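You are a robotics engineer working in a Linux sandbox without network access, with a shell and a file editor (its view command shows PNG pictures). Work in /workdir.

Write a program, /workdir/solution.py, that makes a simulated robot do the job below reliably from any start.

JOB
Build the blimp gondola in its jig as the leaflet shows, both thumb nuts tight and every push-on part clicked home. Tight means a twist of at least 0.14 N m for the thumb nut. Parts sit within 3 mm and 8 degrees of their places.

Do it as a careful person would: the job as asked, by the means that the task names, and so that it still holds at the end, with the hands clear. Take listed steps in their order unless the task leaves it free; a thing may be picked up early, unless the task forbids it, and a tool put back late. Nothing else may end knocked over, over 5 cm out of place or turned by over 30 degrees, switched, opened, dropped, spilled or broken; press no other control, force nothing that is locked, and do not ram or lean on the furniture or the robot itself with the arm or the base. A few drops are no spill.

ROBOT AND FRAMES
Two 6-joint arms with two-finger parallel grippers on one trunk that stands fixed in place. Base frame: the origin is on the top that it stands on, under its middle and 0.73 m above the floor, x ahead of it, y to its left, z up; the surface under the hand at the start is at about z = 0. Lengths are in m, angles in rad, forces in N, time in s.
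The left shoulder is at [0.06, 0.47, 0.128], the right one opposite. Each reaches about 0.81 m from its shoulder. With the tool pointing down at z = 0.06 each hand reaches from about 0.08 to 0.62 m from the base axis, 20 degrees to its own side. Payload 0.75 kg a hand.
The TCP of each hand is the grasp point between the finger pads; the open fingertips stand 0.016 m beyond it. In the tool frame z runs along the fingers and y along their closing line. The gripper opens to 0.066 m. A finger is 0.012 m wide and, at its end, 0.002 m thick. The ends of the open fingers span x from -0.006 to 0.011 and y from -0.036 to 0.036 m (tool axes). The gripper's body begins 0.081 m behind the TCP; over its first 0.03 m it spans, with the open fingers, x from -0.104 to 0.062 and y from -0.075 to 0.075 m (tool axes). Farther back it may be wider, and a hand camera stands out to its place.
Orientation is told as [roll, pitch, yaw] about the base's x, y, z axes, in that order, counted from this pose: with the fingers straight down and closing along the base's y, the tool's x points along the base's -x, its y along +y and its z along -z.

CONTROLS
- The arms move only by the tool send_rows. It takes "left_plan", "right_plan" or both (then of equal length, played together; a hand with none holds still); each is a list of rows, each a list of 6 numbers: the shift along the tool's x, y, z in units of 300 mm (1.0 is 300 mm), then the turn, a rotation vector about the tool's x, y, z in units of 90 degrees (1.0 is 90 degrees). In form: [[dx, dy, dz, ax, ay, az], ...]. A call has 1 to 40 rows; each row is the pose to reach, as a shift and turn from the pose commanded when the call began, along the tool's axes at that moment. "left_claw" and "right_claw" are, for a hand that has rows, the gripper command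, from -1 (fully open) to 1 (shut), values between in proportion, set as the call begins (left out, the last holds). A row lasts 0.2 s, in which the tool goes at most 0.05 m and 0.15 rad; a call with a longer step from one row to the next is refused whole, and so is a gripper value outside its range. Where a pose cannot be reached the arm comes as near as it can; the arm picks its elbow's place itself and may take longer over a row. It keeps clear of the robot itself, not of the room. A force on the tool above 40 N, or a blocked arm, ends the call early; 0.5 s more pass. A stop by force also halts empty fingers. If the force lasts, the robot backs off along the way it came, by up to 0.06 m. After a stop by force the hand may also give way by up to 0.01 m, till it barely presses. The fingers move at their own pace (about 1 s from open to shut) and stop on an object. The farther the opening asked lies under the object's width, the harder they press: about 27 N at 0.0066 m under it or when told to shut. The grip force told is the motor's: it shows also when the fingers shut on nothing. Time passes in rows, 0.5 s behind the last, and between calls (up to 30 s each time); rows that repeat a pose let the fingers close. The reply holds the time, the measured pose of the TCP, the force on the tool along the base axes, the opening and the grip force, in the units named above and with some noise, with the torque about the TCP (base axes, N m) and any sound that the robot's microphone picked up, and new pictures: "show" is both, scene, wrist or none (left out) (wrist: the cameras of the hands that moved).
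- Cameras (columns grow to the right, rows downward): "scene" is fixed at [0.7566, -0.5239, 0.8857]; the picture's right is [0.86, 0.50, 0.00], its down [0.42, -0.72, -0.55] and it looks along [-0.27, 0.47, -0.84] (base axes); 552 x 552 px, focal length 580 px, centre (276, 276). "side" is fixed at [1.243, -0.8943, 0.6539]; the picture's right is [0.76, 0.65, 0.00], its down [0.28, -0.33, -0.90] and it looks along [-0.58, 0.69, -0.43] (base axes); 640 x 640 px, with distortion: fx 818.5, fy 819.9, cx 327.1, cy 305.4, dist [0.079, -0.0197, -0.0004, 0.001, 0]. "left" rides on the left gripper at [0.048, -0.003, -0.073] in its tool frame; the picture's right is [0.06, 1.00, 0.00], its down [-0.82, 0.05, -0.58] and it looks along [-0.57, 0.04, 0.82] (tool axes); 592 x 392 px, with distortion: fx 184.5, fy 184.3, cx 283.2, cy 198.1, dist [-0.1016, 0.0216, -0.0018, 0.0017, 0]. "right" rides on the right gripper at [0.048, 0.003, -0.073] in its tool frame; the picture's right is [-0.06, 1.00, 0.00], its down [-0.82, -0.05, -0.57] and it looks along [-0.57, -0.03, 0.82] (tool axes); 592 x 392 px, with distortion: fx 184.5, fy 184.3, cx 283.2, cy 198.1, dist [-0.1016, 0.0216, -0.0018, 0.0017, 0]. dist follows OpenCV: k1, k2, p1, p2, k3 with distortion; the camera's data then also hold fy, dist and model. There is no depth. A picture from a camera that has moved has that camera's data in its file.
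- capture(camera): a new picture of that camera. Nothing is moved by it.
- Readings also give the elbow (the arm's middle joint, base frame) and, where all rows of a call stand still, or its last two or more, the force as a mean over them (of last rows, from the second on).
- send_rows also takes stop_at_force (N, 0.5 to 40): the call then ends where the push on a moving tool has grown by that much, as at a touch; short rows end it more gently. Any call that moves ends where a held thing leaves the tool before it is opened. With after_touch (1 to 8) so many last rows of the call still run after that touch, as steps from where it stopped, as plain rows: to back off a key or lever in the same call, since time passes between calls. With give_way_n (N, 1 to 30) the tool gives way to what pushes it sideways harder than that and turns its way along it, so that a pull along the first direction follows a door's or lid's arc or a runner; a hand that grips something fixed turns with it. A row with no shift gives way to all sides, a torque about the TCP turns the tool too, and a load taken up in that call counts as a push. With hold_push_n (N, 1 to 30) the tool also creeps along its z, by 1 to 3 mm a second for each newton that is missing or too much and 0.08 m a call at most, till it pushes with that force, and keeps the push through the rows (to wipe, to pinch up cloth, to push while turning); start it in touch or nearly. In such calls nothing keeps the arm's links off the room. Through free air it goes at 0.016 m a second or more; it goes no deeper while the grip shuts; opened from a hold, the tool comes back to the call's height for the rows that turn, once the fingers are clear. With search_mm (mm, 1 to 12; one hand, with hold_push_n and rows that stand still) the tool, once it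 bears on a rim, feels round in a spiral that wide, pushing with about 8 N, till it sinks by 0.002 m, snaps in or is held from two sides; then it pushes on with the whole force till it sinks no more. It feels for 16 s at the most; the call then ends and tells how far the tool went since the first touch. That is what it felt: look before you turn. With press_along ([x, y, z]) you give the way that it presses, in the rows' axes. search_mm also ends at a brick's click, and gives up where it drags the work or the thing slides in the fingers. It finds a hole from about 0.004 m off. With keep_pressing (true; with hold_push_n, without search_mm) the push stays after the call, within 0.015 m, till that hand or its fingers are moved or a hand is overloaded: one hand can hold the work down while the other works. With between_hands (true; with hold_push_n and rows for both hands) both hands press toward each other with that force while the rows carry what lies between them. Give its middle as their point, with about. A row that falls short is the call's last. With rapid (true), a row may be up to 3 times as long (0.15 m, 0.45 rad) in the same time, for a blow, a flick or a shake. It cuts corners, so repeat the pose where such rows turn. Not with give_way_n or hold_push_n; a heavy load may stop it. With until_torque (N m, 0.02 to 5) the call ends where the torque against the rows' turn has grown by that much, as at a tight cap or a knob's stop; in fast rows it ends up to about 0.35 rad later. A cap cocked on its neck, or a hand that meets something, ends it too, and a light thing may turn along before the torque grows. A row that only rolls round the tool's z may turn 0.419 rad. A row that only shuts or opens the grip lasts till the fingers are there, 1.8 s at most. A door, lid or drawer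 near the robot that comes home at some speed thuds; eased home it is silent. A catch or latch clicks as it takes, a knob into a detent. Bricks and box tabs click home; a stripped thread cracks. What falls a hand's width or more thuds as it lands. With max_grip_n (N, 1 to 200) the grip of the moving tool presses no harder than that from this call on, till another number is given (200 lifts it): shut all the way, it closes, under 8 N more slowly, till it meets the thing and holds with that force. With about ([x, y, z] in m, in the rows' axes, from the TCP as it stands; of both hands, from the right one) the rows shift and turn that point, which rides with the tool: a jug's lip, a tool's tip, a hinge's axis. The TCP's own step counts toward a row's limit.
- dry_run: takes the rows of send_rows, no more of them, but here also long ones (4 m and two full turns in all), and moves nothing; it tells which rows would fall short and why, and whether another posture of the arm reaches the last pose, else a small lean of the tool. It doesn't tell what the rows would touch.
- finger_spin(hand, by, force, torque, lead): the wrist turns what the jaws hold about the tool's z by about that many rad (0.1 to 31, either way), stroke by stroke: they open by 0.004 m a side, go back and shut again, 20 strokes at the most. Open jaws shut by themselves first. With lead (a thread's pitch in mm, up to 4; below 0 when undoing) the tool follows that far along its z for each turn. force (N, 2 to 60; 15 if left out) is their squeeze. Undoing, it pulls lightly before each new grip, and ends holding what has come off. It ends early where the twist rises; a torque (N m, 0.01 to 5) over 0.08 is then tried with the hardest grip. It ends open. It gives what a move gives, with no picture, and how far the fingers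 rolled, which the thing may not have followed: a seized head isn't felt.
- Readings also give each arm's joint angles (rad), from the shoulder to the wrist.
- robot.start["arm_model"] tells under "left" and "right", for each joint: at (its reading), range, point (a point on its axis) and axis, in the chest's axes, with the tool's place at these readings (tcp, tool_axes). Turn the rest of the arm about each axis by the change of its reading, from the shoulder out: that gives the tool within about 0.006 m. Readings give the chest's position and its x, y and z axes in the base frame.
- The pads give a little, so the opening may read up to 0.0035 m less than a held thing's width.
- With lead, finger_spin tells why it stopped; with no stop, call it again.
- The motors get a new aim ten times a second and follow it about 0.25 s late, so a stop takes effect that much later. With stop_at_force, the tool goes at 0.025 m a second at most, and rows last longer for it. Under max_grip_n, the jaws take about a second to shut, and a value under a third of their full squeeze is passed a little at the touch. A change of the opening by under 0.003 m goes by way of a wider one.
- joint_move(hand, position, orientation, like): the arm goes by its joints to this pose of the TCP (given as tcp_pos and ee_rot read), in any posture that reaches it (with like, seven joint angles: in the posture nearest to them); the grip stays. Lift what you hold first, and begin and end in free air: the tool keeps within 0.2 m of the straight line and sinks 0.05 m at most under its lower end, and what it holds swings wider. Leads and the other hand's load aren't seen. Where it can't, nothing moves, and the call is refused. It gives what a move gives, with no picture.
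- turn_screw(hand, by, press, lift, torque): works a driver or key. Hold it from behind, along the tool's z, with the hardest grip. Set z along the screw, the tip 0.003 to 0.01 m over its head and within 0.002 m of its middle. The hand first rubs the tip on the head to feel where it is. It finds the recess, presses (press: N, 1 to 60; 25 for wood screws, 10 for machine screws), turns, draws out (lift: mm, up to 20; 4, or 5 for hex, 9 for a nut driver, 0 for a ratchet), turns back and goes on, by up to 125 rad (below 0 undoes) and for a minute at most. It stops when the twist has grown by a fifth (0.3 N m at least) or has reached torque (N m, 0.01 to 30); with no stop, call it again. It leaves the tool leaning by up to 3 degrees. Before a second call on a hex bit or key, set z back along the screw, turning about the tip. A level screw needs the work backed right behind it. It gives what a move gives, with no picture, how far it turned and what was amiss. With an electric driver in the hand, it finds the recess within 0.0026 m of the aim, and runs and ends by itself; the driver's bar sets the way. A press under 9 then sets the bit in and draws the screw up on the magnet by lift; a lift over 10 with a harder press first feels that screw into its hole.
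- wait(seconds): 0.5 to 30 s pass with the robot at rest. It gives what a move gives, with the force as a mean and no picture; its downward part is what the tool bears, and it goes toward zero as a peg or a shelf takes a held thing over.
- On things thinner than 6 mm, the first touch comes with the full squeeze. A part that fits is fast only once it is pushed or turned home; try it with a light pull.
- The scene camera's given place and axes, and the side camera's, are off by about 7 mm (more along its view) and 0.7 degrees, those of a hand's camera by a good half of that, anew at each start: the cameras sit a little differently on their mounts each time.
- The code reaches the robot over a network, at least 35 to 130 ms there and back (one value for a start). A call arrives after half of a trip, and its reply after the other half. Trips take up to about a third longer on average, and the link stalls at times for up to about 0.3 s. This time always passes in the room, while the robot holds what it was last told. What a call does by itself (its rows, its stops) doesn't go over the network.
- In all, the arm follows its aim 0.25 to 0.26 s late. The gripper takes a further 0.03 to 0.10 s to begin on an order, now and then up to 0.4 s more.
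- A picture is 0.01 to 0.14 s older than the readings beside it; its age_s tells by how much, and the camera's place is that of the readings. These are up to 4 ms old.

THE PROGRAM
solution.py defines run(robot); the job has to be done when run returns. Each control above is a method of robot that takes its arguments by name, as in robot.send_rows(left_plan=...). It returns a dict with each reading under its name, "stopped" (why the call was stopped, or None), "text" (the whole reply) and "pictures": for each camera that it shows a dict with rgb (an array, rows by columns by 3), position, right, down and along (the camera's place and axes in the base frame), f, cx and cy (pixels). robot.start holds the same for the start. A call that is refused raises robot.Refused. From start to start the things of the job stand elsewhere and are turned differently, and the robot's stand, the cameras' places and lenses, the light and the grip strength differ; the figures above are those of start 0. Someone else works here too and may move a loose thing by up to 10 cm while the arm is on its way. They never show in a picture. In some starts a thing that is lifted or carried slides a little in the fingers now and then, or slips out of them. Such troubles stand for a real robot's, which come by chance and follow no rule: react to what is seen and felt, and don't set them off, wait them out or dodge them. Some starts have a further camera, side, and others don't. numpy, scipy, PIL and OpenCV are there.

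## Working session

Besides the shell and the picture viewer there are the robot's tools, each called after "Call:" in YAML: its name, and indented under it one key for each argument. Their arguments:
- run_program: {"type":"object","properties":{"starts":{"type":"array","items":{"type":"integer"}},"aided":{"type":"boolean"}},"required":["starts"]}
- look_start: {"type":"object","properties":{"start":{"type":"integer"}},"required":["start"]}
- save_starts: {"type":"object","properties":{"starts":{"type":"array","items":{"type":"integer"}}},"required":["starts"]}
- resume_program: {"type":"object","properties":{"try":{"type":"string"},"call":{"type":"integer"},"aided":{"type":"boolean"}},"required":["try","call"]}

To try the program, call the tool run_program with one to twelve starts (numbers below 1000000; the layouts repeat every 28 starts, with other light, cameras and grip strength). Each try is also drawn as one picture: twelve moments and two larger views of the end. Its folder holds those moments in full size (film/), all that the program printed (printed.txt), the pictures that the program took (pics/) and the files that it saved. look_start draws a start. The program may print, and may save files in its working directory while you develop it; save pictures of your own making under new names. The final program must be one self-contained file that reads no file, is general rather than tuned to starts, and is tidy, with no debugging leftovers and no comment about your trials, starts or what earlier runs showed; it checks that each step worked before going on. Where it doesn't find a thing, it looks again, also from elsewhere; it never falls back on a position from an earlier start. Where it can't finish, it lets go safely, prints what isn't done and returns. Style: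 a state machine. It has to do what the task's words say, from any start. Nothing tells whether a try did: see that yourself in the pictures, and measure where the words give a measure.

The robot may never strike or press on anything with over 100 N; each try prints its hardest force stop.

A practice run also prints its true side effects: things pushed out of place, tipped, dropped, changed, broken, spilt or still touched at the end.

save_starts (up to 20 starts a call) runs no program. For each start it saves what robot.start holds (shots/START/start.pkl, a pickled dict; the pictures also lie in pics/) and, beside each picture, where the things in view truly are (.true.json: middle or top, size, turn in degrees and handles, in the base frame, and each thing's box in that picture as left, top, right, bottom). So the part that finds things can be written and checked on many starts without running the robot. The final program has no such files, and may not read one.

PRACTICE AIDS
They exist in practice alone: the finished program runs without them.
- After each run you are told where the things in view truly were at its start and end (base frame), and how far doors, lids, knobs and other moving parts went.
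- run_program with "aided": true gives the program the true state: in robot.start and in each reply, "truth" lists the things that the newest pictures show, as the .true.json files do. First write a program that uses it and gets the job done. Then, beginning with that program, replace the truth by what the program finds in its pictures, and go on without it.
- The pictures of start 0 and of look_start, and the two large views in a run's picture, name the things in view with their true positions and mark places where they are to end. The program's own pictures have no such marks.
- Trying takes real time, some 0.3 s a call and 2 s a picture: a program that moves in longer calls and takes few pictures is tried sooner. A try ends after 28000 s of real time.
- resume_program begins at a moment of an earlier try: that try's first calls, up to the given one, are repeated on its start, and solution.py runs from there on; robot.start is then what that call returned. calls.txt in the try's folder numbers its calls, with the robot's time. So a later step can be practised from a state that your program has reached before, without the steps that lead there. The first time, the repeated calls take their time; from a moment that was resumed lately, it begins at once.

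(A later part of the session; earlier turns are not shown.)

```bash
cd /workdir; ls -la . src dev runs | head -120; wc -l src/*
```

```text
.:
total 40
drwxr-xr-x  8 agent agent 4096 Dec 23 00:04 .
drwxr-xr-x 22 root  root  4096 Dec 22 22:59 ..
drwxr-xr-x  4 agent agent 4096 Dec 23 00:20 dev
drwxr-xr-x  2 agent agent 4096 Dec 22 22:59 pics
drwxr-xr-x 12 agent agent 4096 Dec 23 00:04 runs
drwxr-xr-x 30 agent agent 4096 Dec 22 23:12 shots
-rw-r--r--  1 agent agent 2104 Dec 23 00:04 solution.py
drwxr-xr-x  2 agent agent 4096 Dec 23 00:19 src
drwxr-xr-x  3 agent agent 4096 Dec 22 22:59 start0

dev:
total 580
drwxr-xr-x 4 agent agent   4096 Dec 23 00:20 .
drwxr-xr-x 8 agent agent   4096 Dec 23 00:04 ..
drwxr-xr-x 2 agent agent   4096 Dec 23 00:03 __pycache__
-rw-r--r-- 1 agent agent  16565 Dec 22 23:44 ba.bak
-rw-r--r-- 1 agent agent  16565 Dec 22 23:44 ba.pkl
-rw-r--r-- 1 agent agent   3892 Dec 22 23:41 ba.py
-rw-r--r-- 1 agent agent    799 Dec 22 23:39 boot1.py
-rw-r--r-- 1 agent agent   1263 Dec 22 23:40 boot2.py
-rw-r--r-- 1 agent agent    334 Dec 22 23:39 build.py
-rw-r--r-- 1 agent agent  55232 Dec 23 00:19 core.py
-rw-r--r-- 1 agent agent   1019 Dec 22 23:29 crops.py
-rw-r--r-- 1 agent agent   4989 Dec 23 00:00 ffit.pkl
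-rw-r--r-- 1 agent agent   3714 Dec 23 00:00 ffit.py
-rw-r--r-- 1 agent agent   1194 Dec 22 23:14 geo.py
-rw-r--r-- 1 agent agent   1360 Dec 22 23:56 kfit.py
-rw-r--r-- 1 agent agent   1881 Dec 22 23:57 kfit2.py
-rw-r--r-- 1 agent agent  32769 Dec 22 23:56 kin_left.pkl
-rw-r--r-- 1 agent agent  23878 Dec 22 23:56 kin_right.pkl
-rw-r--r-- 1 agent agent 104894 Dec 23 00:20 lay.pkl
-rw-r--r-- 1 agent agent   2137 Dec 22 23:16 leafposes.pkl
-rw-r--r-- 1 agent agent   3531 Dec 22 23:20 lib0.py
-rw-r--r-- 1 agent agent   1592 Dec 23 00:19 mklay.py
-rw-r--r-- 1 agent agent    829 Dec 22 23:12 mont.py
-rw-r--r-- 1 agent agent    770 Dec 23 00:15 o1.txt
-rw-r--r-- 1 agent agent    884 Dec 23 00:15 o2.txt
-rw-r--r-- 1 agent agent   1406 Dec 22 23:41 ov.py
-rw-r--r-- 1 agent agent   1190 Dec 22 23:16 planleaf.py
-rw-r--r-- 1 agent agent   2629 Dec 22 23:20 plansurvey.py
-rw-r--r-- 1 agent agent   1041 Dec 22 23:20 plansurvey2.py
-rw-r--r-- 1 agent agent  16472 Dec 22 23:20 survey.pkl
-rw-r--r-- 1 agent agent 157035 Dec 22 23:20 survey2.pkl
-rw-r--r-- 1 agent agent   3735 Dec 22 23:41 sv.py
-rw-r--r-- 1 agent agent    567 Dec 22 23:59 t1.py
-rw-r--r-- 1 agent agent    573 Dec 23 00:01 t2.py
-rw-r--r-- 1 agent agent    498 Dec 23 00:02 t3.py
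-rw-r--r-- 1 agent agent    565 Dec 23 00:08 t4.py
-rw-r--r-- 1 agent agent    493 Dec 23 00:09 t5.py
-rw-r--r-- 1 agent agent   1270 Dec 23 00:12 t6.py
-rw-r--r-- 1 agent agent   1286 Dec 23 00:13 t7.py
-rw-r--r-- 1 agent agent    489 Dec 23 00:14 t8.py
-rw-r--r-- 1 agent agent    996 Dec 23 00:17 t9.py
-rw-r--r-- 1 agent agent   1091 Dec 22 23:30 truecam.py
drwxr-xr-x 2 agent agent   4096 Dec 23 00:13 v

runs:
total 48
drwxr-xr-x 12 agent agent 4096 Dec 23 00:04 .
drwxr-xr-x  8 agent agent 4096 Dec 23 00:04 ..
drwxr-xr-x  3 agent agent 4096 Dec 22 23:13 003_start2
drwxr-xr-x  4 agent agent 4096 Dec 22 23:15 004_start0
drwxr-xr-x  4 agent agent 4096 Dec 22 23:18 005_start0
drwxr-xr-x  4 agent agent 4096 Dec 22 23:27 006_start2
drwxr-xr-x  4 agent agent 4096 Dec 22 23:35 007_start2
drwxr-xr-x  4 agent agent 4096 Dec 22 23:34 007_start3
drwxr-xr-x  4 agent agent 4096 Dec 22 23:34 007_start4
drwxr-xr-x  4 agent agent 4096 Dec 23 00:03 008_start2
drwxr-xr-x  4 agent agent 4096 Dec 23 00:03 008_start3
drwxr-xr-x  4 agent agent 4096 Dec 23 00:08 009_start3

src:
total 88
drwxr-xr-x 2 agent agent  4096 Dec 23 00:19 .
drwxr-xr-x 8 agent agent  4096 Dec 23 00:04 ..
-rw-r--r-- 1 agent agent   193 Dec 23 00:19 _head.py
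-rw-r--r-- 1 agent agent  1890 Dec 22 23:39 a_geometry.py
-rw-r--r-- 1 agent agent  4149 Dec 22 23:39 b_solids.py
-rw-r--r-- 1 agent agent  4770 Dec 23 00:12 c_shapes.py
-rw-r--r-- 1 agent agent  8581 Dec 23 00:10 d_vision.py
-rw-r--r-- 1 agent agent  3058 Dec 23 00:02 e_kinematics.py
-rw-r--r-- 1 agent agent 10637 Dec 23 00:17 f_finding.py
-rw-r--r-- 1 agent agent 10311 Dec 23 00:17 g_world.py
-rw-r--r-- 1 agent agent  4428 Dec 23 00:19 h_space.py
-rw-r--r-- 1 agent agent  7197 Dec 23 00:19 i_planning.py
    9 src/_head.py
   83 src/a_geometry.py
   83 src/b_solids.py
   81 src/c_shapes.py
  162 src/d_vision.py
   67 src/e_kinematics.py
  198 src/f_finding.py
  191 src/g_world.py
   79 src/h_space.py
  124 src/i_planning.py
 1077 total
```

```bash
cd /workdir; cat src/_head.py src/a_geometry.py src/b_solids.py src/c_shapes.py src/d_vision.py src/e_kinematics.py
```

```text
"""Builds the blimp gondola in its jig."""

import collections
import itertools

import cv2
import numpy as np
from scipy.spatial import ConvexHull
from scipy.spatial.transform import Rotation
MM = 0.001
UP = np.array([0.0, 0.0, 1.0])
TOOL_DOWN = np.diag([-1.0, 1.0, -1.0])


def unit(v):
    v = np.asarray(v, float)
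    return v / np.maximum(np.linalg.norm(v, axis=-1, keepdims=True), 1e-12)


def wrap(angle):
    return (angle + np.pi) % (2 * np.pi) - np.pi


def turn(vector):
    """Rotation matrix of a rotation vector."""
    return cv2.Rodrigues(np.asarray(vector, float))[0]


def turn_of(matrix):
    """Rotation vector of a rotation matrix."""
    return Rotation.from_matrix(matrix[:3, :3]).as_rotvec()


def rot_x(a):
    c, s = np.cos(a), np.sin(a)
    return np.array([[1, 0, 0], [0, c, -s], [0, s, c]])


def rot_y(a):
    c, s = np.cos(a), np.sin(a)
    return np.array([[c, 0, s], [0, 1, 0], [-s, 0, c]])


def rot_z(a):
    c, s = np.cos(a), np.sin(a)
    return np.array([[c, -s, 0], [s, c, 0], [0, 0, 1]])


def frame(rotation=None, position=(0, 0, 0)):
    pose = np.eye(4)
    if rotation is not None:
        pose[:3, :3] = rotation
    pose[:3, 3] = position
    return pose


def flat(x, y, yaw=0.0, z=0.0):
    """Pose of something that stands upright."""
    return frame(rot_z(yaw), (x, y, z))


def inverse(pose):
    return frame(pose[:3, :3].T, -pose[:3, :3].T @ pose[:3, 3])


def apply(pose, points):
    return np.asarray(points, float) @ pose[:3, :3].T + pose[:3, 3]


def shifted(pose, shift):
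    return frame(pose[:3, :3], pose[:3, 3] + shift)


def raised(pose, height):
    return shifted(pose, UP * height)


def nudged(pose, twist):
    """The pose turned about its own origin and shifted; twist is (turn, shift) in base axes."""
    return frame(turn(twist[:3]) @ pose[:3, :3], pose[:3, 3] + twist[3:])


def twist_between(a, b):
    return np.r_[turn_of(b[:3, :3] @ a[:3, :3].T), b[:3, 3] - a[:3, 3]]


def yaw_of(pose):
    return np.arctan2(pose[1, 0], pose[0, 0])


def tilt_of(pose):
    return np.arccos(np.clip(pose[2, 2], -1, 1))
class Solid:
    """A convex body of one colour, given by its corners in mm, less any convex cuts."""

    def __init__(self, corners, colour=None, cuts=()):
        corners = np.asarray(corners, float) * MM
        hull = ConvexHull(corners)
        _, first, face = np.unique(np.round(hull.equations * [1e3, 1e3, 1e3, 1e5]) + 0.0, axis=0,
                                   return_index=True, return_inverse=True)
        face = face.ravel()
        self.normals, self.offsets = hull.equations[first, :3], hull.equations[first, 3]
        self.corners = corners[hull.vertices]
        self.colour, self.cuts = colour, list(cuts)
        self.centre = (corners.min(0) + corners.max(0)) / 2
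        self.radius = np.linalg.norm(corners - self.centre, axis=1).max()
        rows = []
        for i, others in enumerate(hull.neighbors):
            for k, j in enumerate(others):
                if j > i and face[i] != face[j]:
                    a, b = corners[np.delete(hull.simplices[i], k)]
                    count = max(1, round(np.linalg.norm(b - a) / 0.002))
                    for share in (np.arange(count) + 0.5) / count:
                        rows.append(np.r_[a + (b - a) * share, unit(b - a),
                                          self.normals[face[i]], self.normals[face[j]]])
        self.edges = np.array(rows)

    def span(self, origin, rays, shrink):
        """Where each ray enters and leaves the uncut body, and through which faces."""
        slope = rays @ self.normals.T
        slope[np.abs(slope) < 1e-9] = 1e-9
        reach = -(self.normals @ origin + self.offsets + shrink) / slope
        near, far = np.where(slope < 0, reach, -np.inf), np.where(slope > 0, reach, np.inf)
        i, j, rows = near.argmax(1), far.argmin(1), np.arange(len(rays))
        return near[rows, i], far[rows, j], i, j

    def hit(self, origin, rays):
        """Distance and surface normal at which each ray meets the body."""
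        near, far, face, _ = self.span(origin, rays, 3e-5)
        normal = self.normals[face]
        for cut in self.cuts:
            start, end, _, face = cut.span(origin, rays, -3e-5)
            inside = (start <= near) & (near < end)
            near = np.where(inside, end, near)
            normal[inside] = -cut.normals[face[inside]]
        return np.where((near < far) & (near > 0), near, np.inf), normal


def box(xs, ys, zs, colour=None, cuts=()):
    return Solid(list(itertools.product(xs, ys, zs)), colour, cuts)


def lathe(profile, colour=None, at=(0, 0), cuts=()):
    """A round body about a vertical axis from (radius, height) pairs."""
    sides = 24 if max(r for r, _ in profile) < 15 else 48
    angles = np.arange(sides) * 2 * np.pi / sides
    grow = 2 / (1 + np.cos(np.pi / sides))
    return Solid([(at[0] + r * grow * np.cos(a), at[1] + r * grow * np.sin(a), z)
                  for r, z in profile for a in angles], colour, cuts)


def rod(radius, zs, colour=None, at=(0, 0), cuts=()):
    return lathe([(radius, z) for z in zs], colour, at, cuts)


class Shape:
    """Solids that make up one thing, with points along all their edges."""

    def __init__(self, *solids):
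        self.solids = solids
        bodies = [(body, body is not solid) for solid in solids for body in [solid] + solid.cuts]
        edges = np.vstack([body.edges for body, _ in bodies])
        self.points, self.tangents, self.side_a, self.side_b = np.hsplit(edges, 4)
        self.hollow = np.concatenate([np.full(len(body.edges), cut) for body, cut in bodies])
        self.sharp = (self.side_a * self.side_b).sum(1) < 0.8
        corners = np.vstack([solid.corners for solid in solids])
        self.low, self.high = corners.min(0), corners.max(0)
        self.centre = (self.low + self.high) / 2
        self.radius = np.linalg.norm(corners - self.centre, axis=1).max()

    def outline(self, eye):
        """Indices of the edge points that may show as an edge from this place."""
        sight = eye - self.points
        a, b = (self.side_a * sight).sum(1) > 0, (self.side_b * sight).sum(1) > 0
        return np.flatnonzero(np.where(self.hollow, self.sharp, (a != b) | (self.sharp & a)))
COLOURS = {
    "mat": (85, 120, 92), "unknown": (90, 90, 90), "paper": (135, 135, 138), "wood": (175, 145, 108),
    "white": (205, 205, 212), "black": (48, 48, 56), "steel": (135, 135, 138), "orange": (225, 115, 40),
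    "yellow": (225, 200, 45), "brass": (120, 100, 30), "purple": (95, 55, 165), "board": (28, 105, 62),
    "green": (32, 130, 72), "red": (170, 42, 42), "pink": (215, 95, 170), "blue": (35, 90, 190),
    "grey": (115, 120, 140),
}
SIDES = (-1, 1)


def pod(colour):
    return Shape(rod(12, (0, 14), colour), rod(9, (14, 31), colour), rod(7.5, (31, 31.5), "steel"),
                 rod(2, (31.5, 41), "steel"))


def propeller(colour):
    rim = [(6 * np.sin(a), 14.5 + 9 * np.cos(a), skin) for a in np.arange(16) * np.pi / 8 for skin in (-0.5, 0.5)]
    blade = rim @ rot_y(0.35).T + [0, 0, 5]
    return Shape(lathe([(7, 0), (7, 15), (6.3, 18), (4.4, 20.5), (1.5, 22)], colour),
                 *[Solid(blade * [s, s, 1], colour) for s in SIDES])


def fin(root):
    return Solid([(x, y, root + z) for x, z in ((-15, 0), (15, 0), (-33, 52), (-14, 52)) for y in (-3, 3)], "red")


def finger(side):
    """A finger in the tool's axes, with its tip's inner face at y = 0."""
    def slab(*levels):
        return Solid([(x, side * y, z) for z, xs, ys in levels for x in xs for y in ys], "unknown")

    return Shape(slab((16.5, (-3, 7.7), (-0.3, 2)), (-28, (-19, 21), (3.5, 22))),
                 slab((-24, (-18, 22), (3.3, 19)), (-32, (-24, 29), (4, 25)), (-44, (-29, 30), (5, 28)),
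                      (-66, (-21, 24), (7, 28))))


STAND = box((-28, 28), (-25, 25), (0, 18), "wood")
SHAPES = {
    "jig": Shape(
        box((-120, 120), (-50, 50), (0, 8), "wood"), box((24, 56), (-115, 115), (0, 8), "wood"),
        Solid([(x, y, z) for x, y in ((104, -22), (104, 22), (118, 0)) for z in (8, 8.2)], "orange"),
        *[box((29, 51), (s * 89, s * 111), (8, 30), "wood") for s in SIDES],
        *[box(xs, (s * 29, s * 37), (8, 18), "wood") for s in SIDES for xs in ((-89, -59), (59, 89))],
        *[box(xs, (s * 20, s * 29), (8, 18), "wood") for s in SIDES for xs in ((-89, -81), (81, 89))],
        *[rod(4, (8, 9.5), "steel", (e * 108, s * 40)) for s in SIDES for e in SIDES]),
    "hull": Shape(
        box((-80, 80), (-28, 28), (0, 30), "white", [
            box((-55.5, 7.5), (-17.5, 17.5), (20, 30)), box((33.6, 46.4), (-28, 28), (22, 30)),
            *[rod(7.3, (12, 30), at=(66, s * 13)) for s in SIDES]]),
        box((-116, -80), (-12, 12), (0, 24), "white", [box((-111, -88), (-3, 3), (10, 24))]),
        box((80, 106), (-15, 15), (0, 18), "orange"), box((90, 98), (-4, 4), (18, 26), "black"),
        *[rod(2.5, (30, 57), "steel", (x, 0)) for x in (-66, 18)]),
    "battery": Shape(box((-31, 31), (-17, 17), (0, 20), "purple"), box((-14, 14), (-15, 15), (20, 20.1), "white")),
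    "slug": Shape(lathe([(6, 0), (7, 1), (7, 29), (6, 30)], "brass")),
    "spacer": Shape(rod(7, (0, 16), "black", cuts=[rod(3.2, (0, 16))])),
    "nut": Shape(rod(11, (0, 12), "yellow", cuts=[rod(3, (0, 12))])),
    "board": Shape(
        box((-54, 54), (-25, 25), (0, 2), "board", [rod(3.5, (0, 2), at=(s * 42, 0)) for s in SIDES]),
        *[box((-26, 26), (s * 20, s * 25), (2, 9), "black") for s in SIDES],
        box((12, 16), (-8, 8), (2, 10), "blue"), box((-16, -12), (-8, 8), (2, 10), "pink"),
        box((-52, -44), (14, 23), (2, 5), "white"), box((44, 52), (-23, -14), (2, 5), "steel"),
        *[box((e * x, e * (x + 2.5)), (s * 16, s * 20), (2, 2.6), "black")
          for x in (30.75, 35.75) for s in SIDES for e in SIDES]),
    "boom": Shape(
        box((-6, 6), (-88, 88), (0, 12), "black"),
        *[box((-9, 9), (s * 29, s * 34), (0, 14), "black") for s in SIDES],
        box((-12, 12), (88, 112), (0, 12), "red"), box((-12, 12), (-112, -88), (0, 12), "green"),
        *[rod(4, (12, 22), "steel", (0, s * 100)) for s in SIDES]),
    "duct": Shape(rod(29, (0, 27), "white", cuts=[rod(27, (0, 27))]),
                  rod(13, (0, 8), "white", cuts=[rod(9.4, (0, 8))])),
    "red pod": pod("red"), "green pod": pod("green"),
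    "orange propeller": propeller("orange"), "black propeller": propeller("black"),
    "gyro": Shape(box((-8, 8), (-13, 13), (0, 22), "pink")),
    "radio": Shape(box((-8, 8), (-13, 13), (0, 22), "blue")),
    "camera": Shape(box((-10, 10), (-12, 12), (0, 26), "grey"),
                    Solid([(x, 7 * np.cos(a), 17 + 7 * np.sin(a)) for x in (10, 16)
                           for a in np.arange(24) * np.pi / 12], "black")),
    "fin": Shape(fin(0)), "stand": Shape(STAND), "fin in stand": Shape(STAND, fin(18)),
    "leaflet": Shape(Solid([(x - back, y, z) for x, z in ((0, 0), (-132, 272)) for y in (-212, 212) for back in (0, 3)], "paper")),
}
FINGERS = [finger(side) for side in SIDES]
def tint(rgb):
    """Brightness and two colour ratios on a log scale, so that differences don't depend on the light."""
    r, g, b = np.moveaxis(np.log(np.asarray(rgb, np.float32) + 12), -1, 0)
    return np.stack([(r + g + b) * (0.55 / 3), r - g, b - g], -1)


PALETTE = list(COLOURS)
TINTS = tint([COLOURS[name] for name in PALETTE])


class View:
    """One picture with its lens."""

    def __init__(self, picture):
        self.rgb = np.asarray(picture["rgb"], np.float32)
        self.size = np.array(self.rgb.shape[1::-1])
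        self.focal = np.array([picture["f"], picture.get("fy", picture["f"])], float)
        self.middle = np.array([picture["cx"], picture["cy"]], float) - 0.5
        self.dist = np.array(picture.get("dist", np.zeros(5)), float)
        u, _, vt = np.linalg.svd(np.array([picture["right"], picture["down"], picture["along"]], float).T)
        self.told = frame(u @ vt, picture["position"])
        self.softened, self.off_mat = {}, None

    def project(self, camera, points):
        local = (points - camera[:3, 3]) @ camera[:3, :3]
        depth = np.maximum(local[..., 2], 1e-4)
        x, y = local[..., 0] / depth, local[..., 1] / depth
        k1, k2, p1, p2, k3 = self.dist
        r2 = np.minimum(x * x + y * y, 9.0 if self.focal[0] < 300 else 1.0)
        gain = 1 + r2 * (k1 + r2 * (k2 + r2 * k3))
        return np.stack([x * gain + 2 * p1 * x * y + p2 * (r2 + 2 * x * x),
                         y * gain + 2 * p2 * x * y + p1 * (r2 + 2 * y * y)], -1) * self.focal + self.middle

    def slopes(self, camera, points):
        """Pixels, and pixels per metre along each base axis."""
        pixels = self.project(camera, points[:, None] + np.vstack([np.zeros(3), np.eye(3) * 1e-5]))
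        return pixels[:, 0], (pixels[:, 1:] - pixels[:, :1]) / 1e-5

    def rays(self, camera, pixels):
        lens = np.array([[self.focal[0], 0, self.middle[0]], [0, self.focal[1], self.middle[1]], [0, 0, 1]])
        plain = cv2.undistortPointsIter(np.asarray(pixels, float).reshape(-1, 1, 2), lens, self.dist,
                                        None, None, (3, 40, 1e-6)).reshape(-1, 2)
        return unit(np.c_[plain, np.ones(len(plain))] @ camera[:3, :3].T)

    def inside(self, pixels, margin=0):
        return ((pixels >= margin) & (pixels <= self.size - 1 - margin)).all(-1)

    def tints(self, blur):
        if blur not in self.softened:
            self.softened[blur] = tint(cv2.GaussianBlur(self.rgb, (0, 0), blur))
        return self.softened[blur]


def sample(image, pixels):
    """Values of an image at a two-dimensional array of pixel places."""
    return cv2.remap(image, pixels.astype(np.float32), None, cv2.INTER_LINEAR, borderMode=cv2.BORDER_REPLICATE)


def cast(bodies, eye, rays):
    """Distance, normal, colour and body of what each ray meets first; the table is body -1."""
    depth = np.where(rays[:, 2] < -1e-3, -eye[2] / np.minimum(rays[:, 2], -1e-3), 9.0)
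    normal = np.tile(UP, (len(rays), 1))
    colour, owner = np.zeros(len(rays), int), np.full(len(rays), -1)

    def toward(centre, radius, directions):
        along = directions @ centre
        return np.flatnonzero((centre @ centre - along * along < radius * radius) & (along > -radius))

    for index, (shape, pose) in enumerate(bodies):
        near = toward(apply(pose, shape.centre) - eye, shape.radius, rays)
        if not len(near):
            continue
        origin, local = (eye - pose[:3, 3]) @ pose[:3, :3], rays[near] @ pose[:3, :3]
        for solid in shape.solids:
            some = toward(solid.centre - origin, solid.radius, local)
            if len(some):
                reach, facing = solid.hit(origin, local[some])
                first = reach < depth[near[some]]
                rows = near[some[first]]
                depth[rows], normal[rows] = reach[first], facing[first] @ pose[:3, :3].T
                colour[rows], owner[rows] = PALETTE.index(solid.colour), index
    return depth, normal, colour, owner


class Edges:
    """Points on the edges that some of the bodies should show in a view, with the contrast to expect."""

    def __init__(self, view, camera, bodies, wanted, spacing=4.0, gap=1.2):
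        eye = camera[:3, 3]
        rows = [np.zeros((0, 11))]
        for index in wanted:
            shape, pose = bodies[index]
            some = shape.outline((eye - pose[:3, 3]) @ pose[:3, :3])
            rows.append(np.c_[np.full(len(some), index), some, shape.points[some],
                              apply(pose, shape.points[some]), shape.tangents[some] @ pose[:3, :3].T])
        rows = np.vstack(rows)
        rows = rows[view.inside(view.project(camera, rows[:, 5:8]), 5)]
        pixels, slopes = view.slopes(camera, rows[:, 5:8])
        along = unit(np.einsum("nij,ni->nj", slopes, rows[:, 8:]))
        across = np.c_[-along[:, 1], along[:, 0]]
        sight = rows[:, 5:8] - eye
        aside = unit(np.cross(rows[:, 8:], sight))
        aside *= (gap / (np.einsum("nij,ni,nj->n", slopes, aside, across) + 1e-9))[:, None]
        cell = np.c_[np.floor(pixels / spacing), np.floor(np.arctan2(*along.T) % np.pi / 0.8), rows[:, 0],
                     np.floor(np.linalg.norm(sight, axis=1) / 0.02)]
        keep = np.unique(cell @ [1, 1e3, 1e6, 1e7, 1e9], return_index=True)[1]
        depth = cast(bodies, eye, unit(sight[keep]))[0]
        keep = keep[depth > np.linalg.norm(sight[keep], axis=1) - 0.0007]
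        both = cast(bodies, eye, unit(np.vstack([sight[keep] - aside[keep], sight[keep] + aside[keep]])))
        depth, normal, colour, owner = (values.reshape(2, len(keep), *values.shape[1:]) for values in both)
        step = np.abs(np.einsum("ni,ni->n", normal[0], unit(sight[keep] + aside[keep]) * depth[1][:, None]
                                - unit(sight[keep] - aside[keep]) * depth[0][:, None]))
        real = (colour[0] != colour[1]) | ((normal[0] * normal[1]).sum(1) < 0.85) | (step > 0.002)
        real &= (owner == rows[keep, 0]).any(0) & (colour != PALETTE.index("unknown")).all(0)
        keep = keep[real]
        self.body, self.number = rows[keep, 0].astype(int), rows[keep, 1].astype(int)
        self.local, self.pixels, self.across = rows[keep, 2:5], pixels[keep], across[keep]
        self.colours = colour[:, real].T
        self.contrast = TINTS[self.colours[:, 1]] - TINTS[self.colours[:, 0]]
        self.clear = np.linalg.norm(self.contrast, axis=1) > 0.2

    def __len__(self):
        return len(self.body)

    def places(self, poses):
        """The points in the base frame, given the pose of each body."""
        poses = np.asarray(poses)[self.body]
        return np.einsum("nij,nj->ni", poses[:, :3, :3], self.local) + poses[:, :3, 3]


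def likeness(change, contrast):
    """1 where a change of tint is the expected one, 0 where there is none, below 0 where it is reversed."""
    return 2 * (change * contrast).sum(-1) / ((change ** 2).sum(-1) + (contrast ** 2).sum(-1) + 1e-6)


def agreement(view, edges, pixels, blur, rows):
    """How well the picture shows the expected contrast at each of several sets of pixel places."""
    image, reach = view.tints(blur), edges.across[rows] * (0.8 + blur)
    return likeness(sample(image, pixels + reach) - sample(image, pixels - reach), edges.contrast[rows])


def find_edges(view, edges, pixels, reach):
    """Offset across each edge at which the picture shows it, and how surely (0 to 1)."""
    steps = np.arange(-reach - 2, reach + 2.01, 0.5)
    line = pixels[:, None] + steps[:, None] * edges.across[:, None]
    along = edges.across[:, None, ::-1] * [1, -1]
    profile = sum(sample(view.rgb, line + k * along) for k in (-1.0, 0.0, 1.0)) / 3
    tints = tint(profile)
    change = tints[:, 8:] - tints[:, :-8]
    size = (change ** 2).sum(-1)
    quality = np.where(edges.clear[:, None], np.maximum(likeness(change, edges.contrast[:, None]), 0),
                       0.5 * size / (size + 0.01))
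    rise = unit(profile[:, 8:] - profile[:, :-8])
    rate = profile[:, 3:] - profile[:, :-3]
    rate = (rate[:, 1:] + rate[:, :-1]) / 2
    before, at, after = (np.einsum("nsc,nsc->ns", rate[:, k:k + rise.shape[1]], rise) for k in (1, 2, 3))
    offsets = steps[4:-4] + 0.25 * np.clip((before - after) / np.minimum(before - 2 * at + after, -1e-9), -1, 1)
    crisp = np.linalg.norm(profile[:, 6:-2] - profile[:, 2:-6], axis=-1)
    quality = quality * ((at >= before) & (at > after)) * crisp ** 2 / (crisp ** 2 + 64)
    best = (quality * np.exp(-0.7 * (offsets / reach) ** 2)).argmax(1)
    rows = np.arange(len(best))
    return offsets[rows, best], quality[rows, best]
HANDS = ("left", "right")
SHOULDERS = {"left": np.array([0.06, 0.47, 0.128]), "right": np.array([0.06, -0.47, 0.128])}
UPPER_ARM = np.array([0.0595, 0.0, 0.3])
FOREARM, HAND_LENGTH = 0.3, 0.1998
ELBOW_BEND = np.arctan2(UPPER_ARM[0], UPPER_ARM[2])
JOINT_LOW = np.array([-2.2, -1.7, 0.42, -2.2, 0.25, -2.95])
JOINT_HIGH = np.array([2.2, 1.17, 2.75, 2.2, 2.1, 2.95])


def joints_in(reply, hand):
    """The six joint angles, counted the same way for both arms."""
    sign = -1 if hand == "left" else 1
    return np.delete(reply[hand + "_joint angles"], 2) * [sign, 1, 1, sign, 1, sign]


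def tool_in(reply, hand):
    return frame(Rotation.from_euler("xyz", reply[hand + "_ee_rot"]).as_matrix() @ TOOL_DOWN, reply[hand + "_tcp_pos"])


def links(hand, joints):
    """Elbow, wrist and tool pose at these joint angles."""
    upper = rot_z(joints[0]) @ rot_y(joints[1])
    lower = upper @ rot_y(joints[2])
    tool = lower @ rot_z(joints[3]) @ rot_y(joints[4]) @ rot_z(joints[5])
    elbow = SHOULDERS[hand] + upper @ UPPER_ARM
    wrist = elbow + lower[:, 2] * FOREARM
    return elbow, wrist, frame(tool, wrist + tool[:, 2] * HAND_LENGTH)


def forward(hand, joints):
    return links(hand, joints)[2]


def solve(hand, poses):
    """Joint angles for one or many tool poses; beyond reach, those of the stretched arm."""
    x, y, z = np.moveaxis(poses[..., :3, 3] - poses[..., :3, 2] * HAND_LENGTH - SHOULDERS[hand], -1, 0)
    upper, far = np.linalg.norm(UPPER_ARM), x * x + y * y + z * z
    bend = np.arccos(np.clip((far - upper ** 2 - FOREARM ** 2) / (2 * upper * FOREARM), -1, 1))
    swing = np.arctan2(y, x)
    rise = np.arctan2(np.hypot(x, y), z) - np.arctan2(FOREARM * np.sin(bend), upper + FOREARM * np.cos(bend))
    c, s, cp, sp = np.cos(swing), np.sin(swing), np.cos(rise + bend), np.sin(rise + bend)
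    lower = np.stack([np.stack(row, -1) for row in ((c * cp, s * cp, -sp), (-s, c, 0 * c), (c * sp, s * sp, cp))], -2)
    m = lower @ poses[..., :3, :3]
    return np.stack([swing, rise - ELBOW_BEND, bend + ELBOW_BEND, np.arctan2(m[..., 1, 2], m[..., 0, 2]),
                     np.arccos(np.clip(m[..., 2, 2], -1, 1)), np.arctan2(m[..., 2, 1], -m[..., 2, 0])], -1)


def within_limits(joints):
    return ((joints > JOINT_LOW) & (joints < JOINT_HIGH)).all(-1)


def aimed(position, heading, lean):
    """Tool pose whose fingers lean from straight down toward the heading, which the camera then faces too."""
    return frame(rot_z(heading) @ rot_y(-lean) @ TOOL_DOWN, position)


def rows_between(hand, start, end, step=0.045, swing=0.135):
    """Joint angles from start to end, close enough together to be played as rows."""
    count = 1
    while True:
        joints = np.linspace(start, end, count + 1)
        poses = [forward(hand, q) for q in joints]
        sizes = np.linalg.norm([twist_between(a, b).reshape(2, 3) for a, b in zip(poses, poses[1:])], axis=2)
        excess = (sizes.max(0) / [swing, step]).max()
        if excess <= 1:
            return list(joints[1:])
        count = max(count + 1, int(count * excess))
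```

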